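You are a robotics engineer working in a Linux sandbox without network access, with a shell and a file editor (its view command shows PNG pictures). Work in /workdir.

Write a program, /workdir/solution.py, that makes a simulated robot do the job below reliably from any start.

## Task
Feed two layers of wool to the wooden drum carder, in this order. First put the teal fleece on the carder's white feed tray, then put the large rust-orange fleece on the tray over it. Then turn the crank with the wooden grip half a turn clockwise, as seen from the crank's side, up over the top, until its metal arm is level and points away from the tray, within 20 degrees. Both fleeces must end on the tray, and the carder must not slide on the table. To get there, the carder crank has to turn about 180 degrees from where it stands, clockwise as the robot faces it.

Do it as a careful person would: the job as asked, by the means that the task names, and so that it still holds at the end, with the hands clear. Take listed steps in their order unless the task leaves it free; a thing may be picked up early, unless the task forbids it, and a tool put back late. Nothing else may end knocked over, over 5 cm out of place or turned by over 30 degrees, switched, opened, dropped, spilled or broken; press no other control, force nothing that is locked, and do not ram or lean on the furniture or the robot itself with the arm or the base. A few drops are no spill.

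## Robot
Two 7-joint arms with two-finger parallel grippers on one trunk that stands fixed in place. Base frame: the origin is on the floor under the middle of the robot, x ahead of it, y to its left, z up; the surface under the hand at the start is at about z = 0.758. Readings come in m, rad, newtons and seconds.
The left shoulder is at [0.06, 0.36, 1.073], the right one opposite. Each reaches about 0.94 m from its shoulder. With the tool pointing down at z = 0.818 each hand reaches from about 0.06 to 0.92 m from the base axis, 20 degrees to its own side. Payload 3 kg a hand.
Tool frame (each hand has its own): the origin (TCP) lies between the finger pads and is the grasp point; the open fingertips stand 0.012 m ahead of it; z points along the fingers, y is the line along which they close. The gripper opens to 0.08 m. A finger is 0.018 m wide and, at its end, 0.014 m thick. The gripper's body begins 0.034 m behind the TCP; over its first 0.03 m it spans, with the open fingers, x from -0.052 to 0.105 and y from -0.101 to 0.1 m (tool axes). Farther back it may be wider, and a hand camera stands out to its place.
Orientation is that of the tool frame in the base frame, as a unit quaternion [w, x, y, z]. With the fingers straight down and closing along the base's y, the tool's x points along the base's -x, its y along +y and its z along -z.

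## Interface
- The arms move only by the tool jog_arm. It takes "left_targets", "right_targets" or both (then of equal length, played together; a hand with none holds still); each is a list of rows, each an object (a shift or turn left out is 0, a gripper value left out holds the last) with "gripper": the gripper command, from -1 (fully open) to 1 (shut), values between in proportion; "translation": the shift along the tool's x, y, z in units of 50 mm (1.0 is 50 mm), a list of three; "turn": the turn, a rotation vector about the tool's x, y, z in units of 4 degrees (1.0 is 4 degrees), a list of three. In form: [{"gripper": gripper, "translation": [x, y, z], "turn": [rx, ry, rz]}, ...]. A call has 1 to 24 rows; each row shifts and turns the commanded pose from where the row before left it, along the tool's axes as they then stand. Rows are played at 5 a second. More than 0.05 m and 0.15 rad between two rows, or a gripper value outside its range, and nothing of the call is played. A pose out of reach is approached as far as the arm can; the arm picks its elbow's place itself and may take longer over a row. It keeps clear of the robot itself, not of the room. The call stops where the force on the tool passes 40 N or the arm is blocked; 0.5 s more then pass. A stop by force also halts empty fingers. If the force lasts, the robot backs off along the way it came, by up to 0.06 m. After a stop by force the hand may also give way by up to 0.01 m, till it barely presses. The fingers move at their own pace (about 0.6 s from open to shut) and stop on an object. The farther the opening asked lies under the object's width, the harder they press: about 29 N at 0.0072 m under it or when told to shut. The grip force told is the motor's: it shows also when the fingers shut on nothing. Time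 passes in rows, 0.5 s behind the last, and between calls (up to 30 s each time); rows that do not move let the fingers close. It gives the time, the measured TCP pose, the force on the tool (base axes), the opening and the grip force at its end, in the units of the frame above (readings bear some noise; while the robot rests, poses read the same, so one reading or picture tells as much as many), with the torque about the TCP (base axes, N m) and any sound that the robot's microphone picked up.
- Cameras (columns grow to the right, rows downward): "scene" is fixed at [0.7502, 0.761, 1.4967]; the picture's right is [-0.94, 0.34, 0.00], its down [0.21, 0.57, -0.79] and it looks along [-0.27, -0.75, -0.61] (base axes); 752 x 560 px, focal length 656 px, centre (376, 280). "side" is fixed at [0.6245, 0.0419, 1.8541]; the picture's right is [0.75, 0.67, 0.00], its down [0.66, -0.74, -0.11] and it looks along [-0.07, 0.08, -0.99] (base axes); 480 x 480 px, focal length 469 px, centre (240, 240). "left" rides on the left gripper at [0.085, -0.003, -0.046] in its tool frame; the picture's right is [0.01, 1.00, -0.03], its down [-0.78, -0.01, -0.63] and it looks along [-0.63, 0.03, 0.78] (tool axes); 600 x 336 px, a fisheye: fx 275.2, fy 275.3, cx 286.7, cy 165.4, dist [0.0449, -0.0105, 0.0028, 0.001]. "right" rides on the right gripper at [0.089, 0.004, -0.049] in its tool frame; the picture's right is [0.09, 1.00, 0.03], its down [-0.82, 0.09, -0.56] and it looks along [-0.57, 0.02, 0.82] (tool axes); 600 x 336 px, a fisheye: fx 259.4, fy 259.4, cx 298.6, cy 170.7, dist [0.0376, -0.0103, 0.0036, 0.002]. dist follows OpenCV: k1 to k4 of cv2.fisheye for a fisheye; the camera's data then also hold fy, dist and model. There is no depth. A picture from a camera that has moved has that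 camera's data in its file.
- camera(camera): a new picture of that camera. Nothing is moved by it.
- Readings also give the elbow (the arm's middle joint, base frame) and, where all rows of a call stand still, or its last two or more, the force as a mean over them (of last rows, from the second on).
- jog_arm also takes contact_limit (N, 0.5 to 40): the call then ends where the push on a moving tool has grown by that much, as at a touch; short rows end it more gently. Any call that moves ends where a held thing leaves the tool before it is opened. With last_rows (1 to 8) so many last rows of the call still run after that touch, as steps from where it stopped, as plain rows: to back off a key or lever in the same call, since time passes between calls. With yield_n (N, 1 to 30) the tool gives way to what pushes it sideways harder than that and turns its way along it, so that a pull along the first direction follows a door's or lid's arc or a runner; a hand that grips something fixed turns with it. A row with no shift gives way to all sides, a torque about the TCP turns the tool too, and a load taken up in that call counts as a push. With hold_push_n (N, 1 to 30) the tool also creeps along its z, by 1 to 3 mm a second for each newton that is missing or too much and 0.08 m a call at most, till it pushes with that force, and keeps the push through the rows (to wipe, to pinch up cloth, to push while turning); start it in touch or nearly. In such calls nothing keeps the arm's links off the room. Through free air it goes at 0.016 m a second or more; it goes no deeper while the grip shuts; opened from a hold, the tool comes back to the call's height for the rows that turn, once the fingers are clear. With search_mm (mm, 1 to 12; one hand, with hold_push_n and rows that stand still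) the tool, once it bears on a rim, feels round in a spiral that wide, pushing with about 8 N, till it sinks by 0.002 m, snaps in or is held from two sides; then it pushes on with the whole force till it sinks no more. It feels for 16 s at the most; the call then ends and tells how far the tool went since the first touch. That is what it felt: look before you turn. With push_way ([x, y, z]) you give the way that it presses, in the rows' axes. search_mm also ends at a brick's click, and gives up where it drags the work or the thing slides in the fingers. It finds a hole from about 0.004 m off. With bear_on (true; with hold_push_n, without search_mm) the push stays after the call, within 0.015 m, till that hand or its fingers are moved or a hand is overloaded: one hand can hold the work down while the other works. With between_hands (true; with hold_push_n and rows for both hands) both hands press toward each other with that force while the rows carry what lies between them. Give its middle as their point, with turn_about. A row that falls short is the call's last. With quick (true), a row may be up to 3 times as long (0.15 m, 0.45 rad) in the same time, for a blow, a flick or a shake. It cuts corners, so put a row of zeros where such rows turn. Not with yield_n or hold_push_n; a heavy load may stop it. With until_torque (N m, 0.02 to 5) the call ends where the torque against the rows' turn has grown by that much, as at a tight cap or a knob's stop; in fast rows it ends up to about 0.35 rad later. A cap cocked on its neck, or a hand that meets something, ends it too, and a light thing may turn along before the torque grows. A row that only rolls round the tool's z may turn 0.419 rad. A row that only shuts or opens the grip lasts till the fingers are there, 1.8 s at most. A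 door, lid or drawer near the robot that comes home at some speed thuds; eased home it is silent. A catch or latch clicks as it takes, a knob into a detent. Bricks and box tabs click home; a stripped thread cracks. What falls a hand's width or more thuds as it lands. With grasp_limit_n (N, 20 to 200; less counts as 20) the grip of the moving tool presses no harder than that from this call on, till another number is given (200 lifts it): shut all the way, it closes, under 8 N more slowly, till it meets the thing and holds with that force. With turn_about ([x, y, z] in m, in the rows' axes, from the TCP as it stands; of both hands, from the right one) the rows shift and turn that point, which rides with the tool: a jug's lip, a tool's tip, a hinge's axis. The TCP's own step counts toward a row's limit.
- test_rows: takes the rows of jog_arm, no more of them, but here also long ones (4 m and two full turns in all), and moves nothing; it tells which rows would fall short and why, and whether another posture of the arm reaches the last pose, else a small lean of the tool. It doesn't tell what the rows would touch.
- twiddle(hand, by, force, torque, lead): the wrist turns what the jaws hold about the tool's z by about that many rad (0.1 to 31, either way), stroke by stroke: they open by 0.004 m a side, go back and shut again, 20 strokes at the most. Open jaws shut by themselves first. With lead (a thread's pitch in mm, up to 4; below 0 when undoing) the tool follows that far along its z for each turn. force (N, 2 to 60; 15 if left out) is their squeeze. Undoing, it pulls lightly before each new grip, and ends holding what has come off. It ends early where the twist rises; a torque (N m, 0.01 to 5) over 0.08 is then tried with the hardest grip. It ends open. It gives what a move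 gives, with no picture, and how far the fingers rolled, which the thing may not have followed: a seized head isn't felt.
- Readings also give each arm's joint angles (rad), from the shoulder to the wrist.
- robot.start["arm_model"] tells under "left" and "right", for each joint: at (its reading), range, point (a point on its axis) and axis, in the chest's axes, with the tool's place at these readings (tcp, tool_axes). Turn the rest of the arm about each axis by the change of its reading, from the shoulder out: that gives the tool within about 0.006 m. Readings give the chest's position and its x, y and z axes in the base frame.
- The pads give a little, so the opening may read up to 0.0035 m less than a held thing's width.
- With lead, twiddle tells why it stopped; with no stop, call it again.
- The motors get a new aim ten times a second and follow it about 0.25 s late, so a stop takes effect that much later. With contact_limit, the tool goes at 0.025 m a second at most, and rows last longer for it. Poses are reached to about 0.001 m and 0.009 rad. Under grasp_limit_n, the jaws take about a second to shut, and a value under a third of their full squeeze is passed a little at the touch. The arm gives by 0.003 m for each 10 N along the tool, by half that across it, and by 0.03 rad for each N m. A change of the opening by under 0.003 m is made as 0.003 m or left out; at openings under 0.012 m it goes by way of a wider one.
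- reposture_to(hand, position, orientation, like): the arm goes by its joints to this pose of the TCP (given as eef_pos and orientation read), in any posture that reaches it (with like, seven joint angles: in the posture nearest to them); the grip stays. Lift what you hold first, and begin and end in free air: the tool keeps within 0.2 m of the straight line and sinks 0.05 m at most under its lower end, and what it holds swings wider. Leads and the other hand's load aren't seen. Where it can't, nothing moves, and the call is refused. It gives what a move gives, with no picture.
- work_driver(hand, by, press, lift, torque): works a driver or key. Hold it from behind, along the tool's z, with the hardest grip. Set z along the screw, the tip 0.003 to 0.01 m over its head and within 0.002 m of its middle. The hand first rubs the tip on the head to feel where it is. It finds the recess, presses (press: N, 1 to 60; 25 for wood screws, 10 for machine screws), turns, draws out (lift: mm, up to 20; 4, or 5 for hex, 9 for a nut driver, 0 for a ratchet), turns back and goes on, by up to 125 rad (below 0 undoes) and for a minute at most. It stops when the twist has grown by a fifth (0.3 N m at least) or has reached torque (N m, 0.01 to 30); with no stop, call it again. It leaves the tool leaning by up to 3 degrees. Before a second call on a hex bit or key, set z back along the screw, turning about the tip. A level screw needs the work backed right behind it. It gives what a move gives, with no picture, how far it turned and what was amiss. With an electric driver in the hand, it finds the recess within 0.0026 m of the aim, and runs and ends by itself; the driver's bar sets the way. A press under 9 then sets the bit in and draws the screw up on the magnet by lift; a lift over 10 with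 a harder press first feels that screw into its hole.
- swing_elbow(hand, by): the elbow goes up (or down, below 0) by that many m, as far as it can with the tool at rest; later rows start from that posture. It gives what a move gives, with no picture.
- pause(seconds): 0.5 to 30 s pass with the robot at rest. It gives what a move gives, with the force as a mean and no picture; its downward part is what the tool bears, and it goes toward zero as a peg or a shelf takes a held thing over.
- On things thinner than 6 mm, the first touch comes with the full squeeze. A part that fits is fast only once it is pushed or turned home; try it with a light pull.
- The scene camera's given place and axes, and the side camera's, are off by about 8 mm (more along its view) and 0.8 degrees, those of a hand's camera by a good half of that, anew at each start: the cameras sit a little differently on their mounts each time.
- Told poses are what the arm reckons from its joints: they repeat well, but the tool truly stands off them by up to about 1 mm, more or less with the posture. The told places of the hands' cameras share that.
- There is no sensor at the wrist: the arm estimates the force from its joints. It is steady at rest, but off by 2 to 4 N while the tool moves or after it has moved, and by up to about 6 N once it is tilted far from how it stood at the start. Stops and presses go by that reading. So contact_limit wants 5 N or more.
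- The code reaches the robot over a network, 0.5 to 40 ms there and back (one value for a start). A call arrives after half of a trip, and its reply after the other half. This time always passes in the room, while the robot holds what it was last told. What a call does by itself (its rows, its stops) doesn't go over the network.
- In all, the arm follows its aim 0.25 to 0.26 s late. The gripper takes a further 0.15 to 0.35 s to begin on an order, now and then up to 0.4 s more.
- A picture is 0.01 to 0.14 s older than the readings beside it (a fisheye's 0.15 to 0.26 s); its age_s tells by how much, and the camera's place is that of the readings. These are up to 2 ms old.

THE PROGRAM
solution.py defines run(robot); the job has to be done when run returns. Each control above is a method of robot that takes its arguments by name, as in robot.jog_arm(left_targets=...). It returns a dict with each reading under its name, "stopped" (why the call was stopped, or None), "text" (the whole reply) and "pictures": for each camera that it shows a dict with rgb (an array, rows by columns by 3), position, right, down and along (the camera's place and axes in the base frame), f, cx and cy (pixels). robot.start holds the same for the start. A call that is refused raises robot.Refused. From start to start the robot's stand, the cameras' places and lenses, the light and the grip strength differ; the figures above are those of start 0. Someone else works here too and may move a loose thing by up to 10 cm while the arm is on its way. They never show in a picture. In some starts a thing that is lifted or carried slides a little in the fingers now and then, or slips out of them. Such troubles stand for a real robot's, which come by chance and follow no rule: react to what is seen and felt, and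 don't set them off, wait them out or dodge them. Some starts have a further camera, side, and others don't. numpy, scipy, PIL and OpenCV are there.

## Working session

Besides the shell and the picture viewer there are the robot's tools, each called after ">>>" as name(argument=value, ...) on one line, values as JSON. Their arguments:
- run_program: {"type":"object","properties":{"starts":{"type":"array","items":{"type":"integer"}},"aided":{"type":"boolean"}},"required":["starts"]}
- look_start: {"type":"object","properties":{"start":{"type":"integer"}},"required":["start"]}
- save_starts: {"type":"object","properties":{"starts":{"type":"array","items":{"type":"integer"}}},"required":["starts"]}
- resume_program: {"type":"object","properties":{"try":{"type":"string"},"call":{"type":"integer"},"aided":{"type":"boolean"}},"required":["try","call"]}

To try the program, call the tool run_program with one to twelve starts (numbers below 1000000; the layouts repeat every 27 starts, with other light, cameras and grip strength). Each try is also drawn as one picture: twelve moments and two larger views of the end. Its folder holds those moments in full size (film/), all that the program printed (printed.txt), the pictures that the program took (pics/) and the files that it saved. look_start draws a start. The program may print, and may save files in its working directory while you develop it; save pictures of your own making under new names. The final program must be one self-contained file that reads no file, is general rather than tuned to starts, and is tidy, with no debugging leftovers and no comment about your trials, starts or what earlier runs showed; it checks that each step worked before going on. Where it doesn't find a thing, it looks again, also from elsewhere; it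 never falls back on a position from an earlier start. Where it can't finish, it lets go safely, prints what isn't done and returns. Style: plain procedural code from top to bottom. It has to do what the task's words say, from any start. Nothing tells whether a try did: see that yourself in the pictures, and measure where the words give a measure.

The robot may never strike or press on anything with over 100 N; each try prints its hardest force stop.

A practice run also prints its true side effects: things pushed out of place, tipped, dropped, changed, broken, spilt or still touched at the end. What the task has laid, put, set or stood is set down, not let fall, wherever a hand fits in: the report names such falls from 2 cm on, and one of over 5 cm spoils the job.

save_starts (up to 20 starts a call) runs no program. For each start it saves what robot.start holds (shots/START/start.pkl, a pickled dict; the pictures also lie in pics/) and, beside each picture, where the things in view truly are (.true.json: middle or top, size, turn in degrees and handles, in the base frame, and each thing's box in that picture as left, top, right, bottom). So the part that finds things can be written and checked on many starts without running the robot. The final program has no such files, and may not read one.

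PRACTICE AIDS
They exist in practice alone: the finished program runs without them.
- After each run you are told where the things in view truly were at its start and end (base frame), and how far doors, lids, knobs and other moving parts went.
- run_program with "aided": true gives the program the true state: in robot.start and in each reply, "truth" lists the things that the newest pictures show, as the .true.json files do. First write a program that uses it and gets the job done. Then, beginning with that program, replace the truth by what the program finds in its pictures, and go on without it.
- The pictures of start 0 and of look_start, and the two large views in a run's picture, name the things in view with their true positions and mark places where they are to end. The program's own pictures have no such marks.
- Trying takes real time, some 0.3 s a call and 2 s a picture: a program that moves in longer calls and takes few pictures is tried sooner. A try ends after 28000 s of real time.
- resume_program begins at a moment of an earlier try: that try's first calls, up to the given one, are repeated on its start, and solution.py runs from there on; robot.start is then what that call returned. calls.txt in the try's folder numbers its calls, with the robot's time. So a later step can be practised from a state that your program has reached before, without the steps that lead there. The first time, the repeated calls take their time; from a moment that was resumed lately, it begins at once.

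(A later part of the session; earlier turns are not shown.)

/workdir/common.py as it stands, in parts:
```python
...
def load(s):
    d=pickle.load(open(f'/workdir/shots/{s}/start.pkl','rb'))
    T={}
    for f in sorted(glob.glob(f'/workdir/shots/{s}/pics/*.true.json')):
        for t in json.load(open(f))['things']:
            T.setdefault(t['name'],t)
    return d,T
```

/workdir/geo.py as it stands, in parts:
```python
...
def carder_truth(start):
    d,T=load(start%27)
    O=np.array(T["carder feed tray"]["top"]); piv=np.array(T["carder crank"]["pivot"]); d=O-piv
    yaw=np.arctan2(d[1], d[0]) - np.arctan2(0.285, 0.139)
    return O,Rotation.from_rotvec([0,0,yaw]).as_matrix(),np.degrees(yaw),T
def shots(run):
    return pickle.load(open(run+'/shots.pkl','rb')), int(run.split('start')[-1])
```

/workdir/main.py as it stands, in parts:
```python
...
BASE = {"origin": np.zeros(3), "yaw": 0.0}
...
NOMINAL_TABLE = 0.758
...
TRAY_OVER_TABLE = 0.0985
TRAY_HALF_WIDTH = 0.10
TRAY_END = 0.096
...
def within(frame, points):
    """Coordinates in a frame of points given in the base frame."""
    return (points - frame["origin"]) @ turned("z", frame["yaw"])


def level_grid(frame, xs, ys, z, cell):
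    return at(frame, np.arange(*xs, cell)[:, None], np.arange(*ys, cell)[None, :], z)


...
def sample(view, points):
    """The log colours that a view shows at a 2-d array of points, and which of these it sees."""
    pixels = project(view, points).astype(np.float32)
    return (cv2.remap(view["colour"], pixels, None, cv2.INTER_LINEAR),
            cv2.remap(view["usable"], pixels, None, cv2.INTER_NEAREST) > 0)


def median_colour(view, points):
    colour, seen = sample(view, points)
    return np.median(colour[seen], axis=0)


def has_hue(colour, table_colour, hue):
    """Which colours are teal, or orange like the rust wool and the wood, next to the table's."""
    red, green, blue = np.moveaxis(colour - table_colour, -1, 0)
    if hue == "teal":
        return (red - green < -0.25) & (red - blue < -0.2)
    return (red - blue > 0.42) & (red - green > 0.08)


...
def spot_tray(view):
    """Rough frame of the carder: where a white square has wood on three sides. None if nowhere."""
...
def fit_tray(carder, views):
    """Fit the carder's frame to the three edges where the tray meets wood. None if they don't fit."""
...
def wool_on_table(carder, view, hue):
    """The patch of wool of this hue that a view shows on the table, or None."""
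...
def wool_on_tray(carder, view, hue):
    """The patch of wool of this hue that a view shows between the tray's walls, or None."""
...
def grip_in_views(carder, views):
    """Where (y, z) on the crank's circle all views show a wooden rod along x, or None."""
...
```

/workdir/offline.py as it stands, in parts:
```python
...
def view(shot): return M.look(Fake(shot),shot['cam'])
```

View /workdir/v/a.jpg

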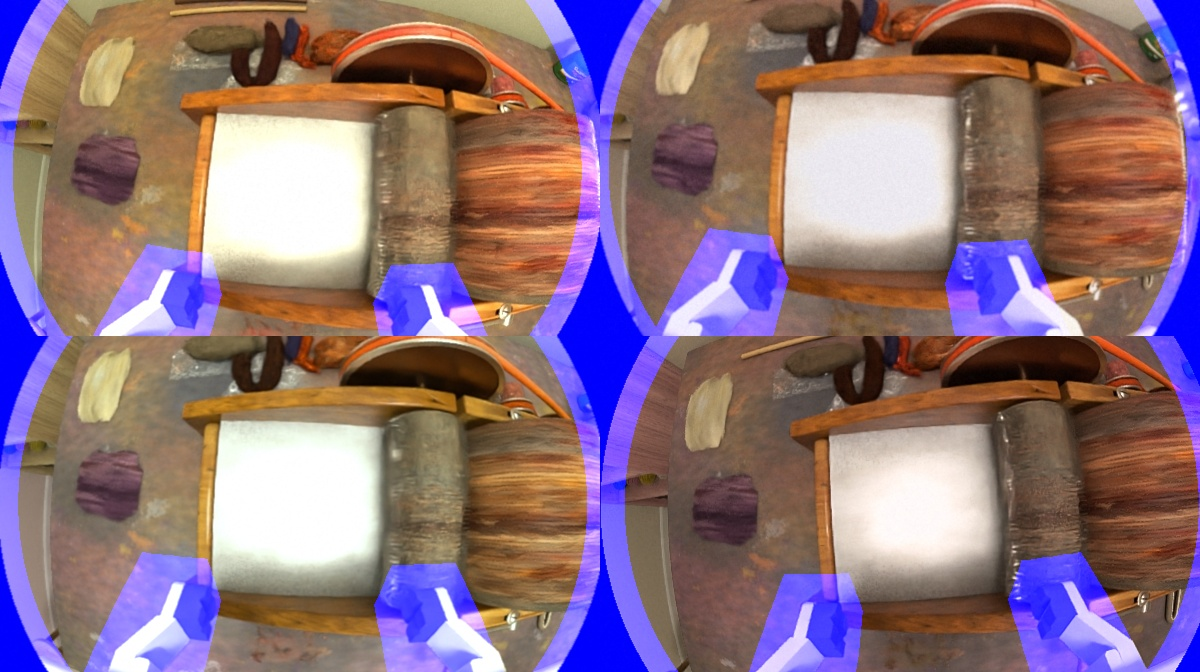

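```bash
cd /workdir && cat main.py
```

```text
"""Lay the teal and then the rust fleece on the drum carder's tray, and turn its crank half a turn.

The left hand carries the fleeces, with its camera turned to the far side so that the fingers can
lean out toward the tray. The right hand turns the crank.

The carder's frame has its origin in the middle of the tray's top, x along the crank's axle (away
from the robot), y toward the tray's open end and z up. Lengths are in m, angles in degrees.
"""
import cv2
import numpy as np
from scipy import ndimage
from scipy.optimize import least_squares
from scipy.spatial.transform import Rotation

UP = np.array([0.0, 0.0, 1.0])
FINGERS_DOWN = np.diag([-1.0, 1.0, -1.0])
BASE = {"origin": np.zeros(3), "yaw": 0.0}
OPEN, HALF_OPEN, SHUT = -1.0, 0.0, 1.0
NOMINAL_TABLE = 0.758
TOUCH_HEIGHT = 0.017  # of the TCP over a surface when the fingertips bear on wool that lies on it

# The carder's build, in its own frame.
TRAY_OVER_TABLE = 0.0985
TRAY_HALF_WIDTH = 0.10
TRAY_END = 0.096
CRANK_AXLE = np.array([-0.285, 0.0365])  # y, z
CRANK_RADIUS = 0.085
GRIP_X = -0.205
CARDER_BOXES = [((-0.128, 0.20), (-0.445, 0.155), (-0.10, 0.035)),
                ((-0.128, 0.20), (-0.445, 0.03), (-0.10, 0.085)),
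                ((-0.255, -0.12), (-0.225, -0.175), (0.015, 0.06))]

READINGS = {}


# ---------------------------------------------------------------- geometry

def turned(axis, degrees):
    return Rotation.from_euler(axis, degrees, degrees=True).as_matrix()


def at(frame, x, y, z):
    """Base coordinates of a point, or of arrays of points, given in a frame."""
    return frame["origin"] + np.stack(np.broadcast_arrays(x, y, z), -1) @ turned("z", frame["yaw"]).T


def within(frame, points):
    """Coordinates in a frame of points given in the base frame."""
    return (points - frame["origin"]) @ turned("z", frame["yaw"])


def level_grid(frame, xs, ys, z, cell):
    return at(frame, np.arange(*xs, cell)[:, None], np.arange(*ys, cell)[None, :], z)


def box_corners(box):
    return np.stack(np.meshgrid(*box), -1).reshape(-1, 3)


def leaning(yaw, lean, roll=0.0):
    """Tool axes with the camera on the far side, the fingers leaning ahead and rolled to the right."""
    return turned("z", yaw) @ turned("x", -roll) @ turned("y", -lean) @ turned("z", 180) @ FINGERS_DOWN


# ---------------------------------------------------------------- moving

def note(reply):
    READINGS.update(reply)
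    return reply["stopped"]


def pose(hand):
    w, x, y, z = READINGS[hand + "_orientation"]
    return np.array(READINGS[hand + "_eef_pos"]), Rotation.from_quat([x, y, z, w]).as_matrix()


def play(robot, hand, rows, **options):
    """Play any number of rows; return why they were stopped, or None."""
    for first in range(0, len(rows), 24):
        stopped = note(robot.jog_arm(**{hand + "_targets": rows[first:first + 24]}, **options))
        if stopped:
            return stopped
    return None


def move(robot, hand, poses, step=0.04, **options):
    """Go through (position, axes) poses on straight lines; return why it was stopped, or None."""
    position, axes = pose(hand)
    rows = []
    for goal, goal_axes in poses:
        turn = Rotation.from_matrix(axes.T @ goal_axes).as_rotvec()
        count = 1 + int(max(np.linalg.norm(goal - position) / step, np.linalg.norm(turn) / 0.14))
        for i in range(count):
            row_axes = axes @ Rotation.from_rotvec(turn * i / count).as_matrix()
            rows.append({"translation": ((goal - position) @ row_axes / count / 0.05).tolist(),
                         "turn": (np.degrees(turn) / count / 4).tolist()})
        position, axes = goal, goal_axes
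    return play(robot, hand, rows, **options)


def travel(robot, hand, poses, step=0.04):
    """Move an empty hand through free air and make sure that it arrives."""
    stopped = move(robot, hand, poses, step)
    if np.linalg.norm(pose(hand)[0] - poses[-1][0]) > 0.02:
        raise RuntimeError(f"the {hand} hand fell short of its goal ({stopped or 'out of reach'})")


def shift(robot, hand, by, step=0.02, **options):
    position, axes = pose(hand)
    return move(robot, hand, [(position + by, axes)], step, **options)


def set_fingers(robot, hand, command, rows=1, **options):
    return play(robot, hand, [{"gripper": command}] * rows, **options)


def touch_down(robot, hand, lowest):
    """Lower the hand gently, to the given height at most; tell whether it met something."""
    position, axes = pose(hand)
    return bool(move(robot, hand, [(np.r_[position[:2], lowest], axes)], 0.004, contact_limit=6))


# ---------------------------------------------------------------- seeing

def project(view, points):
    """Pixels of points in a hand camera's fisheye picture."""
    x, y, z = ((points - view["position"]) @ view[axis] for axis in ("right", "down", "along"))
    radius = np.maximum(np.hypot(x, y), 1e-9)
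    angle = np.arctan2(radius, z)
    scale = angle * np.polyval(np.r_[view["dist"][::-1], 1.0], angle ** 2) / radius
    return np.stack([view["cx"] + view["f"] * x * scale, view["cy"] + view["fy"] * y * scale], -1)


def blank_out(view, corners):
    """The same view with the pixels that a box covers marked as unseen."""
    usable = view["usable"].copy()
    for face in ([0, 1, 3, 2], [4, 5, 7, 6], [0, 1, 5, 4], [2, 3, 7, 6], [0, 2, 6, 4], [1, 3, 7, 5]):
        outline = np.linspace(corners[face], corners[np.roll(face, -1)], 12, axis=1).reshape(-1, 3)
        cv2.fillPoly(usable, [np.round(project(view, outline)).astype(np.int32)], 0)
    return dict(view, usable=usable)


def look(robot, hand):
    """A picture from a hand at rest, with log colours and a mask of the pixels that show the room."""
    note(robot.pause(seconds=0.5))
    view = dict(robot.camera(camera=hand)["pictures"][hand])
    view["colour"] = np.log(cv2.GaussianBlur(view["rgb"].astype(np.float32), (0, 0), 0.8) + 6)
    rows, columns = np.indices(view["rgb"].shape[:2])
    view["usable"] = (np.hypot(columns - view["cx"], rows - view["cy"]) < 1.1 * view["f"]).astype(np.uint8)
    position, axes = pose(hand)
    gap = READINGS[hand + "_gripper_width"] / 2
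    for side in (-1, 1):
        finger = ((-0.014, 0.014), (side * (gap - 0.005), side * (gap + 0.024)), (-0.045, 0.016))
        view = blank_out(view, position + box_corners(finger) @ axes.T)
    return view


def sample(view, points):
    """The log colours that a view shows at a 2-d array of points, and which of these it sees."""
    pixels = project(view, points).astype(np.float32)
    return (cv2.remap(view["colour"], pixels, None, cv2.INTER_LINEAR),
            cv2.remap(view["usable"], pixels, None, cv2.INTER_NEAREST) > 0)


def median_colour(view, points):
    colour, seen = sample(view, points)
    return np.median(colour[seen], axis=0)


def has_hue(colour, table_colour, hue):
    """Which colours are teal, or orange like the rust wool and the wood, next to the table's."""
    red, green, blue = np.moveaxis(colour - table_colour, -1, 0)
    if hue == "teal":
        return (red - green < -0.25) & (red - blue < -0.2)
    return (red - blue > 0.42) & (red - green > 0.08)


def patches(mask, speck):
    """The connected parts of a mask, without specks and holes, the largest first."""
    kernel = np.ones((speck, speck), np.uint8)
    mask = cv2.morphologyEx(mask.astype(np.uint8), cv2.MORPH_CLOSE, np.ones((3, 3), np.uint8))
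    mask = cv2.morphologyEx(ndimage.binary_fill_holes(mask).astype(np.uint8), cv2.MORPH_OPEN, kernel)
    labels, count = ndimage.label(mask)
    return sorted((labels == i + 1 for i in range(count)), key=np.sum, reverse=True)


# ---------------------------------------------------------------- finding the carder

def spot_tray(view):
    """Rough frame of the carder: where a white square has wood on three sides. None if nowhere."""
    cell, z = 0.005, NOMINAL_TABLE + TRAY_OVER_TABLE
    table_colour = median_colour(view, level_grid(BASE, (0.35, 0.7), (-0.6, 0.6), NOMINAL_TABLE, cell))
    x, y = np.meshgrid(np.abs(np.arange(-25, 26)) * cell, np.arange(-25, 26) * cell, indexing="ij")
    floor = (x < TRAY_HALF_WIDTH) & (np.abs(y) < TRAY_END)
    rim = (x < TRAY_HALF_WIDTH + 0.022) & (y > -TRAY_END) & (y < TRAY_END + 0.018) & ~floor
    best, found = 0.45, None
    for yaw in range(-40, 41, 2):
        points = level_grid(dict(BASE, yaw=yaw), (0.2, 1.15), (-0.8, 0.8), z, cell)
        colour, seen = sample(view, points)
        wood = seen & has_hue(colour, table_colour, "orange")
        white = seen & (colour[..., 2] > table_colour[2] + 0.4)
        score = (cv2.filter2D(white.astype(np.float32), -1, floor / floor.sum())
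                 * cv2.filter2D(wood.astype(np.float32), -1, rim / rim.sum()))
        if score.max() > best:
            best = score.max()
            found = {"origin": points.reshape(-1, 3)[score.argmax()], "yaw": yaw, "table_colour": table_colour}
    return found


def fit_tray(carder, views):
    """Fit the carder's frame to the three edges where the tray meets wood. None if they don't fit."""
    edges = [((1, 0), TRAY_HALF_WIDTH), ((-1, 0), TRAY_HALF_WIDTH), ((0, 1), TRAY_END)]
    along, across = np.linspace(-0.075, 0.075, 31)[:, None], np.linspace(-0.018, 0.018, 73)[None, :]
    marks = []
    for view in views:
        for (nx, ny), distance in edges:
            points = at(carder, nx * (distance + across) + ny * along, ny * (distance + across) + nx * along, 0)
            colour, seen = sample(view, points)
            rise = ndimage.gaussian_filter1d(colour[..., 0] - colour[..., 2], 2, axis=1, order=1)
            for i, j in enumerate(rise.argmax(axis=1)):
                if seen[i, max(j - 8, 0):j + 8].all() and rise[i, j] > 0.025:
                    marks.append([*view["position"], *(points[i, j] - view["position"]), nx, ny, distance])
    if len(marks) < 40 * len(views):
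        return None
    eyes, rays, normals, distances = np.split(np.array(marks), [3, 6, 8], axis=1)

    def misses(guess):
        hits = eyes + rays * (guess[2] - eyes[:, 2:]) / rays[:, 2:]
        return (within({"origin": guess[:3], "yaw": guess[3]}, hits)[:, :2] * normals).sum(1) - distances[:, 0]

    fit = least_squares(misses, [*carder["origin"], carder["yaw"]], loss="soft_l1", f_scale=0.0005)
    if np.median(np.abs(fit.fun)) > 0.002 or abs(fit.x[2] - carder["origin"][2]) > 0.04:
        return None
    return dict(carder, origin=fit.x[:3], yaw=fit.x[3])


def over_tray(carder, y=0.02):
    """A pose of the left hand in which its camera looks straight down on the tray."""
    return at(carder, -0.06, y, 0.2), leaning(carder["yaw"], 36)


def find_carder(robot):
    travel(robot, "right", [(np.array([0.38, -0.62, 1.15]), FINGERS_DOWN)])
    travel(robot, "left", [(np.array([0.55, 0.12, 1.22]), turned("z", -90) @ FINGERS_DOWN)])
    for place in ([0.62, 0.06, 1.25], [0.70, 0.25, 1.22], [0.62, -0.12, 1.22], [0.5, 0.1, 1.3]):
        travel(robot, "left", [(np.array(place), leaning(0, 39))])
        carder = spot_tray(look(robot, "left"))
        views = []
        for y in (-0.01, 0.09):
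            if carder:
                travel(robot, "left", [over_tray(carder, y)])
                views.append(look(robot, "left"))
                carder = fit_tray(carder, views)
        if carder:
            shoulder = np.add(READINGS["chest position"], robot.start["arm_model"]["left"]["point"][0])
            reach = np.linalg.norm((carder["origin"] - shoulder)[:2])
            return dict(carder, table=carder["origin"][2] - TRAY_OVER_TABLE,
                        lean=np.interp(reach, [0.76, 0.87], [12, 27]))
    raise RuntimeError("the carder's tray was not found")


# ---------------------------------------------------------------- the fleeces

def describe(carder, cells, cell):
    """Middle, heading, length and area of a patch of wool; the heading makes it fit the tray's width."""
    middle, (width, length), angle = cv2.minAreaRect(within(carder, cells)[:, :2].astype(np.float32))
    angle, odd = (angle + 45) % 90 - 45, (angle + 45) // 90 % 2
    if odd:
        width, length = length, width
    if width > max(length, 2 * TRAY_HALF_WIDTH) + 0.025:
        angle, width, length = angle + 90, length, width
    return {"middle": np.r_[at(carder, *middle, 0)[:2], cells[0, 2]], "yaw": carder["yaw"] + angle,
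            "length": length, "width": width, "area": len(cells) * cell ** 2, "cells": cells}


def wool_on_table(carder, view, hue):
    """The patch of wool of this hue that a view shows on the table, or None."""
    cell = 0.003
    for box in CARDER_BOXES:
        view = blank_out(view, at(carder, *box_corners(box).T))
    points = level_grid(carder, (-0.66, 0.15), (-0.48, 0.48), carder["table"] + 0.005 - carder["origin"][2], cell)
    colour, seen = sample(view, points)
    wool = seen & has_hue(colour, carder["table_colour"], hue)
    tinge = colour - carder["table_colour"]
    bare = seen & (np.ptp(tinge, axis=-1) < 0.15)
    lighter = tinge - (np.median(tinge[bare]) if bare.any() else 0)
    for patch in patches(wool, 7):
        if hue == "orange":
            if np.median(lighter[patch][:, 0]) < -0.2:
                continue  # the wooden floor, in the shade beyond the table's edge
            cream_edge = (seen & (lighter[..., 0] > 0.2) & (lighter[..., 0] - lighter[..., 2] > 0.03)
                          & (ndimage.distance_transform_edt(~patch) * cell < 0.025))
            patch = patches(patch | cream_edge, 7)[0]
        found = describe(carder, points[patch], cell)
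        if found["area"] > (0.003 if hue == "teal" else 0.008) and max(found["length"], found["width"]) < 0.35:
            return found
    return None


def wool_on_tray(carder, view, hue):
    """The patch of wool of this hue that a view shows between the tray's walls, or None."""
    cell = 0.002
    points = level_grid(carder, (-0.092, 0.093), (-0.092, 0.091), 0.005, cell)
    colour, seen = sample(view, points)
    found = patches(seen & has_hue(colour, carder["table_colour"], hue), 5)
    return describe(carder, points[found[0]], cell) if found else None


def search_table(robot, carder, hue):
    for x, y in ((-0.36, 0.0), (-0.3, 0.25), (-0.3, -0.2), (-0.12, 0.25)):
        travel(robot, "left", [(at(carder, x, y, 0.28), leaning(carder["yaw"], 30))])
        found = wool_on_table(carder, look(robot, "left"), hue)
        if found:
            return found
    return None


def pinch_point(wool):
    """Where to pinch: a fleece longer than the tray is taken nearer to its outer end."""
    return wool["middle"] + turned("z", wool["yaw"])[:, 1] * np.clip((wool["length"] - 0.19) / 2, 0.003, 0.04)


def come_down_on(robot, carder, hue, wool):
    """Bring the open fingers close over a fleece on the table, following it if it is moved."""
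    for _ in range(5):
        travel(robot, "left", [(wool["middle"] + 0.19 * UP, leaning(wool["yaw"], carder["lean"]))])
        before, wool = wool, wool_on_table(carder, look(robot, "left"), hue)
        if not wool:
            return None
        if np.linalg.norm(wool["middle"] - before["middle"]) > 0.025:
            continue
        travel(robot, "left", [(pinch_point(wool) + 0.05 * UP, leaning(wool["yaw"], carder["lean"]))])
        view = look(robot, "left")
        close = wool_on_table(carder, view, hue)
        expected = wool["cells"][sample(view, wool["cells"][None])[1][0]]
        if close and np.linalg.norm(close["cells"].mean(0) - expected.mean(0)) < 0.014:
            return wool
    return None


def holds_wool():
    return 0.0012 < READINGS["left_gripper_width"] < 0.035


def pinch_up(robot, surface):
    """Set the open fingertips on the wool and gather a fold of it; tell whether they hold one."""
    if not touch_down(robot, "left", surface - 0.005):
        return False
    set_fingers(robot, "left", SHUT, 6, hold_push_n=5, push_way=(-UP @ pose("left")[1]).tolist())
    return holds_wool()


def carry_to_tray(robot, carder, hang):
    """Lift the fleece clear and take it over the side wall; tell whether it is still held."""
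    position, axes = pose("left")
    level = leaning(carder["yaw"], carder["lean"])
    stopped = move(robot, "left", [(position + hang * UP, axes), (at(carder, -0.25, 0.02, hang + 0.07), level),
                                   (at(carder, 0, 0.02, hang + 0.07), leaning(carder["yaw"], carder["lean"], 8))], 0.03)
    return not stopped and holds_wool()


def lay_flat(robot, carder):
    """Set a small fleece down till the fingertips feel the tray, and spread it by opening them."""
    axes = leaning(carder["yaw"], carder["lean"])
    if move(robot, "left", [(at(carder, 0, 0.018, 0.06), axes)], 0.015) or not holds_wool():
        return False
    if touch_down(robot, "left", carder["origin"][2]):
        felt = pose("left")[0][2] - TOUCH_HEIGHT
        if abs(felt - carder["origin"][2]) < 0.012:
            carder["origin"][2] = felt
        shift(robot, "left", 0.003 * UP)
    set_fingers(robot, "left", OPEN)
    return True


def lay_along(robot, carder):
    """Set a long fleece's hanging end down before the roller and pay it out toward the open end."""
    sweep = [(at(carder, 0, y, z), leaning(carder["yaw"], carder["lean"], roll)) for y, z, roll in
             ((-0.045, 0.16, 15), (-0.042, 0.14, 15), (0.01, 0.095, 10), (0.042, 0.06, 5), (0.052, 0.026, 0))]
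    if move(robot, "left", sweep[:1], 0.02) or move(robot, "left", sweep[1:-1], 0.008):
        return False
    move(robot, "left", sweep[-1:], 0.005, contact_limit=7)
    if not holds_wool():
        return False
    set_fingers(robot, "left", HALF_OPEN)
    return True


def lies_on_tray(carder, wool, least_area):
    if not wool or wool["area"] < least_area:
        return False
    x, y, _ = within(carder, wool["cells"].mean(0))
    return abs(x) < 0.03 and abs(y) < 0.04


def feed(robot, carder, hue, lay, hang, least_area):
    """Put one fleece on the tray and see that it lies there."""
    for _ in range(6):
        wool = search_table(robot, carder, hue)
        if not wool:
            raise RuntimeError(f"the {hue} fleece was not found")
        if not come_down_on(robot, carder, hue, wool):
            continue
        laid = pinch_up(robot, carder["table"]) and carry_to_tray(robot, carder, hang) and lay(robot, carder)
        if not laid:
            let_go(robot, carder)
            continue
        shift(robot, "left", 0.06 * UP)
        set_fingers(robot, "left", OPEN)
        travel(robot, "left", [over_tray(carder)])
        if lies_on_tray(carder, wool_on_tray(carder, look(robot, "left"), hue), least_area):
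            return
    raise RuntimeError(f"the {hue} fleece could not be laid on the tray")


def let_go(robot, carder):
    """Set down what the left hand still holds, open it and raise it."""
    if holds_wool():
        touch_down(robot, "left", carder["table"])
    set_fingers(robot, "left", OPEN)
    shift(robot, "left", max(carder["origin"][2] + 0.18 - pose("left")[0][2], 0) * UP)


# ---------------------------------------------------------------- the crank

def crank_arm(angle):
    """From the axle to the grip (y, z); the arm points at the tray at 0 degrees and up at 90."""
    return CRANK_RADIUS * np.array([np.cos(np.radians(angle)), np.sin(np.radians(angle))])


def grip_in_views(carder, views):
    """Where (y, z) on the crank's circle all views show a wooden rod along x, or None."""
    y, z = np.meshgrid(*(np.arange(-0.12, 0.12, 0.001) + middle for middle in CRANK_AXLE), indexing="ij")
    solid = np.ones(y.shape, bool)
    for view in views:
        table_colour = median_colour(view, level_grid(carder, (-0.35, -0.15), (-0.6, 0.1), -TRAY_OVER_TABLE, 0.005))
        wood = [has_hue(sample(view, at(carder, GRIP_X + dx, y, z))[0], table_colour, "orange")
                for dx in (-0.02, -0.01, 0.0)]
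        solid &= ndimage.binary_closing(np.all(wood, axis=0), iterations=5)
    for patch in patches(solid, 9):
        grip = np.array([y[patch].mean(), z[patch].mean()])
        if abs(np.linalg.norm(grip - CRANK_AXLE) - CRANK_RADIUS) < 0.022:
            return grip
    return None


def find_crank(robot, carder):
    """The grip's place (y, z) and the crank's angle, from three places of the right hand's camera."""
    axes = turned("z", carder["yaw"]) @ FINGERS_DOWN
    for x, z in ((-0.2, 0.21), (-0.24, 0.26)):
        views = []
        for aside in (-0.13, 0.0, 0.13):
            travel(robot, "right", [(at(carder, x, CRANK_AXLE[0] + aside, z), axes)])
            views.append(look(robot, "right"))
        grip = grip_in_views(carder, views)
        if grip is not None:
            y, z = grip - CRANK_AXLE
            return grip, (np.degrees(np.arctan2(z, y)) + 90) % 360 - 90
    raise RuntimeError("the crank's grip was not found")


def swing_crank(robot, carder, grip, angle):
    """Take the grip from above and lead it over the top, easing off whatever would push the carder."""
    frame_axes = turned("z", carder["yaw"])
    place = at(carder, GRIP_X, *grip)
    travel(robot, "right", [(np.r_[place[:2], pose("right")[0][2]], frame_axes @ FINGERS_DOWN),
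                            (place + 0.04 * UP, frame_axes @ FINGERS_DOWN)])
    if touch_down(robot, "right", place[2]):
        return
    idle_force = np.array(READINGS["right_wrist_force"])
    set_fingers(robot, "right", -0.2)
    set_fingers(robot, "right", SHUT, 10, yield_n=3, grasp_limit_n=20)
    angles = np.linspace(angle, 180, 2 * int(abs(180 - angle) / 10) + 3)
    for i in range(0, len(angles) - 1, 2):
        force = (READINGS["right_wrist_force"] - idle_force) @ frame_axes
        if not 0.015 < READINGS["right_gripper_width"] < 0.035 or np.linalg.norm(force) > 20:
            return
        outward = crank_arm(angles[i]) / CRANK_RADIUS
        ease = 0.00006 * np.r_[force[0], outward * (outward @ force[1:])]
        steps = [np.r_[0, crank_arm(angles[j + 1]) - crank_arm(angles[j])] + ease for j in (i, i + 1)]
        if play(robot, "right", [{"translation": (frame_axes @ step @ pose("right")[1] / 0.05).tolist()}
                                 for step in steps]):
            return


def turn_crank(robot, carder):
    travel(robot, "left", [(np.array([0.5, 0.42, 1.15]), leaning(0, 20))])
    grip, angle = find_crank(robot, carder)
    for _ in range(4):
        swing_crank(robot, carder, grip, angle)
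        set_fingers(robot, "right", OPEN)
        shift(robot, "right", (carder["origin"][2] + 0.21 - pose("right")[0][2]) * UP, 0.03)
        grip, angle = find_crank(robot, carder)
        if abs(angle - 180) < 10:
            return
    raise RuntimeError(f"the crank stands {180 - angle:.0f} degrees short of level")


# ---------------------------------------------------------------- the job

def run(robot):
    note(robot.start)
    to_do = ["teal fleece on the tray", "rust fleece over it", "half a turn of the crank"]
    try:
        carder = find_carder(robot)
        feed(robot, carder, "teal", lay_flat, hang=0.075, least_area=0.006)
        to_do.pop(0)
        feed(robot, carder, "orange", lay_along, hang=0.15, least_area=0.016)
        to_do.pop(0)
        turn_crank(robot, carder)
    except (RuntimeError, robot.Refused) as trouble:
        print(f"Stopped: {trouble}. Not done: {', '.join(to_do)}.")
        return
    print("Both fleeces are on the tray and the crank has made half a turn.")
```

```bash
cd /workdir && cat offline.py geo.py common.py mont.py tagm.py; ls; ls runs; cat lib_dev.py | head -80
```

```text
import importlib, main as M, numpy as np
from geo import *
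class Fake:
    def __init__(s,shot): s.shot=shot
    def pause(s,seconds): return dict(s.shot['state'],stopped=None)
    def camera(s,camera): return {'pictures':{camera:s.shot['pic']}}
def view(shot): return M.look(Fake(shot),shot['cam'])
import pickle, glob, cv2, numpy as np
from scipy.spatial.transform import Rotation
from common import load
def project(pic, pts):
    d = np.asarray(pts, float) - pic["position"]
    x, y, z = d @ pic["right"], d @ pic["down"], d @ pic["along"]
    if pic.get("model") == "fisheye":
        r = np.maximum(np.hypot(x, y), 1e-9)
        t = np.arctan2(r, z)
        s = t * np.polyval(np.r_[pic["dist"][::-1], 1.0], t * t) / r
    else:
        s = 1 / np.maximum(z, 1e-6)
    return np.stack([pic["cx"] + pic["f"] * x * s, pic["cy"] + pic.get("fy", pic["f"]) * y * s], -1)
def sample(pic, pts):
    uv = project(pic, pts).astype(np.float32)
    return cv2.remap(pic["rgb"], uv[..., 0], uv[..., 1], cv2.INTER_LINEAR)
def carder_truth(start):
    d,T=load(start%27)
    O=np.array(T["carder feed tray"]["top"]); piv=np.array(T["carder crank"]["pivot"]); d=O-piv
    yaw=np.arctan2(d[1], d[0]) - np.arctan2(0.285, 0.139)
    return O,Rotation.from_rotvec([0,0,yaw]).as_matrix(),np.degrees(yaw),T
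def shots(run):
    return pickle.load(open(run+'/shots.pkl','rb')), int(run.split('start')[-1])
import pickle, json, glob, numpy as np
def load(s):
    d=pickle.load(open(f'/workdir/shots/{s}/start.pkl','rb'))
    T={}
    for f in sorted(glob.glob(f'/workdir/shots/{s}/pics/*.true.json')):
        for t in json.load(open(f))['things']:
            T.setdefault(t['name'],t)
    return d,T
import sys, glob, cv2, numpy as np
def mont(files, out, nc=3, w=600, crop=None):
    ims=[]
    for f in files:
        im=cv2.imread(f) if isinstance(f,str) else f
        if crop: im=im[crop[1]:crop[3],crop[0]:crop[2]]
        im=cv2.resize(im,(w,int(im.shape[0]*w/im.shape[1])),interpolation=cv2.INTER_AREA if w<im.shape[1] else cv2.INTER_CUBIC)
        if isinstance(f,str): cv2.putText(im,'/'.join(f.split('/')[-3::2]),(3,14),0,0.5,(0,255,255),1)
        ims.append(im)
    h=max(i.shape[0] for i in ims)
    ims=[np.pad(i,((0,h-i.shape[0]),(0,0),(0,0))) for i in ims]
    while len(ims)%nc: ims.append(ims[0]*0)
    cv2.imwrite(out,np.vstack([np.hstack(ims[i:i+nc]) for i in range(0,len(ims),nc)]))
if __name__=='__main__':
    mont(sys.argv[4:],sys.argv[1],int(sys.argv[2]),int(sys.argv[3]))
import sys,pickle,cv2,numpy as np
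from mont import mont
out,nc,w,tags=sys.argv[1],int(sys.argv[2]),int(sys.argv[3]),sys.argv[4].split(',')
ims=[]
for r in sys.argv[5:]:
    for s in pickle.load(open(r+'/shots.pkl','rb')):
        if s['tag'] in tags or tags==['all']:
            im=np.ascontiguousarray(s['pic']['rgb'][...,::-1]); cv2.putText(im,r.split('/')[-1]+' '+s['tag'],(3,18),0,0.6,(0,255,255),2); ims.append(im)
mont(ims,out,nc,w)
common.py
exp1.py
exp2.py
exp3.py
geo.py
layouts.py
lib_dev.py
main.py
mont.py
offline.py
pics
runs
shots
solution.py
start0
tagm.py
v
var.py
003_start8
004_start10
005_start1
005_start12
005_start4
005_start7
import pickle, json
import numpy as np
from scipy.spatial.transform import Rotation

STATE = {}
UP = np.array([0.0, 0.0, 1.0])


def note(reply):
    STATE.update({k: v for k, v in reply.items() if k != "pictures"})
    return reply


def pose(hand):
    w, x, y, z = STATE[hand + "_orientation"]
    return np.array(STATE[hand + "_eef_pos"], float), Rotation.from_quat([x, y, z, w]).as_matrix()


def rot(axis, degrees):
    axis = np.asarray(axis, float)
    return Rotation.from_rotvec(axis / np.linalg.norm(axis) * np.radians(degrees)).as_matrix()


DOWN = np.diag([-1.0, 1.0, -1.0])


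def rows_through(hand, poses, step=0.04, turn=0.13):
    p, R = pose(hand)
    rows = []
    for q, Q in poses:
        w = Rotation.from_matrix(R.T @ Q).as_rotvec()
        n = max(1, int(np.ceil(max(np.linalg.norm(q - p) / step, np.linalg.norm(w) / turn))))
        for i in range(n):
            Ri = R @ Rotation.from_rotvec(w * i / n).as_matrix()
            rows.append({"translation": (Ri.T @ (q - p) / n / 0.05).tolist(), "turn": (np.degrees(w) / n / 4).tolist()})
        p, R = np.array(q, float), Q
    return rows


def move(robot, hand, poses, step=0.04, turn=0.13, grip=None, **kw):
    rows = rows_through(hand, [(np.array(p, float), R) for p, R in poses], step, turn)
    if grip is not None:
        rows[0]["gripper"] = grip
    for i in range(0, len(rows), 24):
        r = note(robot.jog_arm(**{hand + "_targets": rows[i:i + 24]}, **kw))
        if r["stopped"]:
            break
    p, R = pose(hand)
    print(f"t={STATE['clock']} move {hand} at {p} err {np.round(p - poses[-1][0], 4)} ang {np.degrees(Rotation.from_matrix(R.T @ poses[-1][1]).magnitude()):.1f} F {STATE[hand + '_wrist_force']} w {STATE[hand + '_gripper_width']} stop {r['stopped']} q {STATE[hand + '_joint angles']}")
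    return r


def grip(robot, hand, g, n=1, **kw):
    r = note(robot.jog_arm(**{hand + "_targets": [{"gripper": g}] * n}, **kw))
    print(f"t={STATE['clock']} grip {g} at {pose(hand)[0]} F {STATE[hand + '_wrist_force']} w {STATE[hand + '_gripper_width']} gf {STATE[hand + '_grasp_force']} stop {r['stopped']}")
    return r


SHOTS = []


def shot(robot, cam, tag=""):
    r = robot.camera(camera=cam)
    SHOTS.append(dict(tag=tag, cam=cam, pic=r["pictures"][cam], truth=r.get("truth"), state={k: v for k, v in STATE.items() if k not in ("truth", "text", "arm_model")}))
    pickle.dump(SHOTS, open("shots.pkl", "wb"))
    return r


def truth(r):
    return {t["name"]: t for t in (r.get("truth") or [])}
```

```bash
cd /workdir && python3 - <<'E'
import re
s=open('main.py').read()
old="""            for i, j in enumerate(rise.argmax(axis=1)):
                if seen[i, max(j - 8, 0):j + 8].all() and rise[i, j] > 0.025:
"""
new="""            peaks = (rise > 0.016) & (rise == ndimage.maximum_filter1d(rise, 9, axis=1))
            for i, j in enumerate(peaks.argmax(axis=1)):
                if j > 0 and seen[i, :j + 8].all():
"""
assert old in s
s=s.replace(old,new)
open('main.py','w').write(s)
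E
cat > t1.py <<'E'
from offline import *
import glob
for run in sorted(glob.glob('runs/005*')):
    S,st=shots(run)
    O,C,yaw,T=carder_truth(st); yaw+=0.17
    c=M.spot_tray(view([s for s in S if s['tag']=='survey'][0]))
    print(st,'spot',np.round((c['origin']-O)*1000,1),round(c['yaw']-yaw,2))
    vs=[]
    for s in S:
        if s['tag']=='tray':
            vs.append(view(s)); c2=M.fit_tray(c,vs)
            if c2: c=c2; print('   fit',np.round((c['origin']-O)*1000,1),round(c['yaw']-yaw,2))
            else: print('   none')
E
python3 t1.py
```

```text
1 spot [6.1 4.  5.5] -0.48
   fit [4.8 3.2 0.9] 0.1
   fit [ 2.9  5.5 -4.6] 0.21
12 spot [4.  2.  1.5] 0.23
   fit [ 4.4 -2.5  6.6] 0.25
   fit [ 3.9 -0.1  3.7] 0.35
4 spot [ 2.   3.  -9.5] -0.81
   fit [ 0.6 -5.7  5.6] 0.04
   fit [-0.3 -2.6  1.1] 0.07
7 spot [25.2  4.7 -7.5] 7.32
   none
   fit [ 7.7  0.8 -1.8] 1.42
```

```bash
cd /workdir && cat > t2.py <<'E'
from offline import *
import glob
ims=[]
for run in sorted(glob.glob('runs/005*')):
    S,st=shots(run)
    O,C,yaw,T=carder_truth(st); yaw+=0.17
    v=view([s for s in S if s['tag']=='survey'][0])
    c=M.spot_tray(v)
    pts=M.level_grid(dict(origin=O,yaw=yaw),(-0.25,0.25),(-0.3,0.3),0,0.002)
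    col,seen=M.sample(v,pts)
    rgb=sample(v,pts)
    wood=seen&M.has_hue(col,c['table_colour'],'orange'); white=seen&(col[...,2]>c['table_colour'][2]+0.4)
    m=np.zeros_like(rgb); m[...,2]=wood*255; m[...,0]=white*255; m[...,1]=white*255
    ims.append(np.vstack([rgb[...,::-1],m]))
    print(st,np.exp(c['table_colour'])-6, np.exp(col[125,150])-6)
cv2.imwrite('v/a.png',np.hstack(ims))
E
python3 t2.py
```

```text
1 [127.20599   98.180695  72.43965 ] [254.6131  254.76001 248.69937]
12 [103.639626  79.75588   66.09702 ] [245.58514 240.76305 240.85179]
4 [111.831154  94.475296  80.36071 ] [246.80092 254.98431 241.0812 ]
7 [102.415726  75.919495  64.14089 ] [225.52689 211.60207 201.85051]
```

View /workdir/v/a.png

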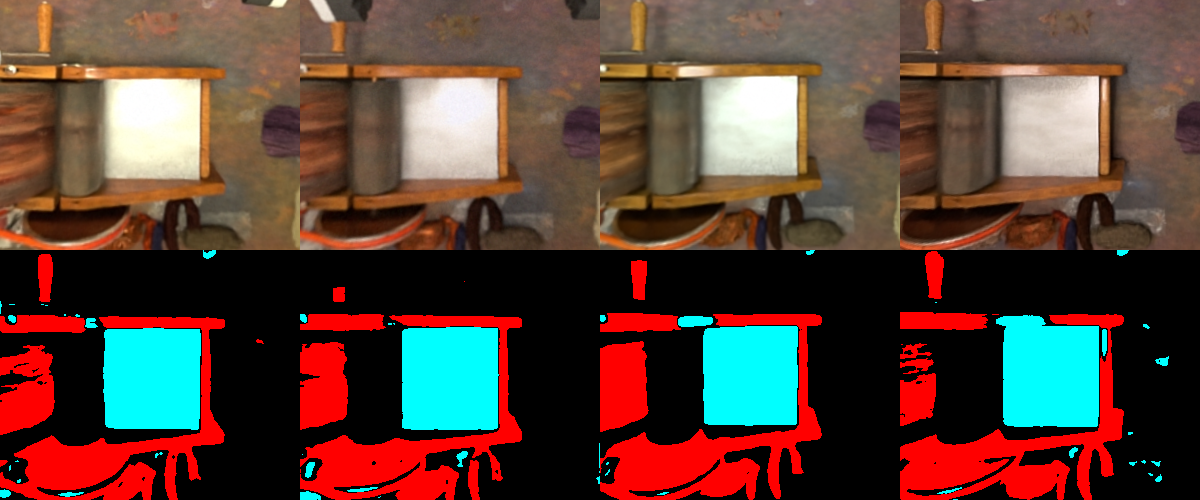

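```bash
cd /workdir && python3 - <<'E'
s=open('main.py').read()
a=s.index('def spot_tray'); b=s.index('def fit_tray')
s=s[:a]+'''def spot_tray(view):
    """Rough frame of the carder: where a white square of the tray's size lies amid wood, or None."""
    cell, z = 0.005, NOMINAL_TABLE + TRAY_OVER_TABLE
    table_colour = median_colour(view, level_grid(BASE, (0.35, 0.7), (-0.6, 0.6), NOMINAL_TABLE, cell))
    x, y = np.abs(np.mgrid[-26:27, -26:27]) * cell
    floor = (x < TRAY_HALF_WIDTH) & (y < TRAY_END)
    inside, around = floor / floor.sum(), ~floor / (~floor).sum()
    best, found = 0.6, None
    for yaw in range(-40, 41, 2):
        points = level_grid(dict(BASE, yaw=yaw), (0.2, 1.15), (-0.8, 0.8), z, cell)
        colour, seen = sample(view, points)
        wood = np.float32(seen & has_hue(colour, table_colour, "orange"))
        white = np.float32(seen & (colour[..., 2] > table_colour[2] + 0.45))
        score = cv2.filter2D(white, -1, inside - around) * (cv2.filter2D(wood, -1, around) > 0.12)
        if score.max() > best:
            best = score.max()
            found = {"origin": points.reshape(-1, 3)[score.argmax()], "yaw": yaw, "table_colour": table_colour}
    return found


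'''+s[b:]
open('main.py','w').write(s)
E
python3 t1.py
cat > t3.py <<'E'
from offline import *
import glob
for run in sorted(glob.glob('runs/005*')):
    S,st=shots(run)
    O,C,yaw,T=carder_truth(st); yaw+=0.17
    c=M.spot_tray(view([s for s in S if s['tag']=='survey'][0]))
    vs=[]
    for s in S:
        if s['tag']=='tray':
            vs.append(view(s)); c=M.fit_tray(c,vs)
    c['table']=c['origin'][2]-M.TRAY_OVER_TABLE
    print(st, list(T.keys()) if st==1 else '')
    for hue,name,tags in (('teal','teal fleece',('table','teal0.17','teal0.08','teal0.03')),('orange','rust-orange fleece',('table','rust0.17','rust0.08','rust0.03'))):
        t=[v for k,v in T.items() if name.split()[0][:4] in k and 'fleece' in k][0]
        prev=None
        for s in S:
            if s['tag'] in tags:
                v=view(s); w=M.wool_on_table(c,v,hue)
                if not w: print('  ',s['tag'],None); continue
                e=''
                if prev is not None:
                    ex=prev['cells'][M.sample(v,prev['cells'][None])[1][0]]
                    e=np.round((w['cells'].mean(0)-ex.mean(0))[:2]*1000,1)
                print('  ',s['tag'],hue,np.round((w['middle']-t.get('middle',t.get('top')))*1000,1),round(w['yaw']-yaw,1),round(w['length'],3),round(w['width'],3),round(w['area'],4),e)
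                if s['tag'].endswith('0.17'): prev=w
    for tag,hue in (('teallaid','teal'),('rustlaid','orange'),('rustlaid','teal')):
        v=view([s for s in S if s['tag']==tag][0]); w=M.wool_on_tray(c,v,hue)
        print('  ',tag,hue,w and (np.round(M.within(c,w['cells'].mean(0)),3),round(w['area'],4),round(w['length'],3),round(w['width'],3)))
    K=[view(s) for s in S if s['tag']=='crank']
    print('  crank',M.grip_in_views(c,[K[0],K[3]]), M.grip_in_views(c,K), np.round(M.within(c,O+C@[-0.195,-0.2,0.0365]),4))
    K=[view(s) for s in S if s['tag']=='crankend']
    print('  crankend',M.grip_in_views(c,K))
E
python3 t3.py
```

```text
1 spot [5.7 6.7 5.5] 1.52
   fit [4.7 3.2 0.9] 0.13
   fit [ 2.9  5.5 -4.6] 0.19
12 spot [ 9.  -3.   1.5] 0.23
   fit [ 4.4 -2.5  6.6] 0.24
   fit [ 3.8 -0.1  3.7] 0.35
4 spot [ 1.9  0.8 -9.5] 1.19
   fit [ 0.6 -5.8  5.7] 0.06
   fit [-0.3 -2.6  1.1] 0.05
7 spot [-0.1 -1.9 -7.5] 1.32
   fit [ 1.9 -2.   7.2] 0.04
   fit [0.9 1.2 3. ] 0.15
1 ['teal wool fleece', 'carder feed tray', 'rust and gold wool fleece', 'carder crank', 'wooden crank grip', 'carding drum']Traceback (most recent call last):
  File "/workdir/t3.py", line 24, in <module>
    print('  ',s['tag'],hue,np.round((w['middle']-t.get('middle',t.get('top')))*1000,1),round(w['yaw']-yaw,1),round(w['length'],3),round(w['width'],3),round(w['area'],4),e)
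                                      ~~~~~~~~~~~^~~~~~~~~~~~~~~~~~~~~~~~~~~~~
TypeError: unsupported operand type(s) for -: 'float' and 'NoneType'
```

```bash
cd /workdir && python3 -c "
from common import *
d,T=load(1)
for k,v in T.items(): print(k,v)
"
```

```text
teal wool fleece {'name': 'teal wool fleece', 'centre': [0.401, -0.085, 0.755], 'corners': [[0.477, -0.153, 0.755], [0.448, 0.005, 0.755], [0.325, -0.018, 0.755], [0.354, -0.175, 0.755]], 'top_z': 0.755, 'own_corners': [[0.325, -0.018, 0.755], [0.354, -0.175, 0.755], [0.477, -0.153, 0.755], [0.448, 0.005, 0.755]], 'lies_open': 1.0, 'box': [164, 2, 256, 81]}
carder feed tray {'name': 'carder feed tray', 'top': [0.783, 0.094, 0.851], 'size': [0.17, 0.19], 'yaw': -84.0}
rust and gold wool fleece {'name': 'rust and gold wool fleece', 'centre': [0.371, 0.183, 0.755], 'corners': [[0.478, 0.065, 0.755], [0.449, 0.322, 0.755], [0.264, 0.301, 0.755], [0.293, 0.044, 0.755]], 'top_z': 0.755, 'own_corners': [[0.264, 0.301, 0.755], [0.293, 0.044, 0.755], [0.478, 0.065, 0.755], [0.449, 0.322, 0.755]], 'lies_open': 1.0, 'box': [280, -18, 437, 89]}
carder crank {'name': 'carder crank', 'centre': [0.674, -0.179, 0.887], 'handles': [[0.612, -0.127, 0.887]], 'moves': 'turns', 'axis': [0.99, 0.11, 0.0], 'pivot': [0.676, -0.205, 0.887], 'now': -130.0, 'shut_open': [0.0, 360.0], 'box': [137, 147, 188, 209]}
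wooden crank grip {'name': 'wooden crank grip', 'centre': [0.611, -0.127, 0.887], 'moves': 'turns', 'axis': [0.99, 0.11, 0.0], 'pivot': [0.617, -0.126, 0.887], 'now': -0.0, 'shut_open': [0.0, 360.0], 'box': [160, 148, 185, 198]}
carding drum {'name': 'carding drum', 'centre': [0.816, -0.188, 0.886], 'moves': 'turns', 'axis': [0.99, 0.11, 0.0], 'pivot': [0.815, -0.189, 0.887], 'now': -130.0, 'shut_open': [0.0, 360.0], 'box': [102, 215, 222, 311]}
```

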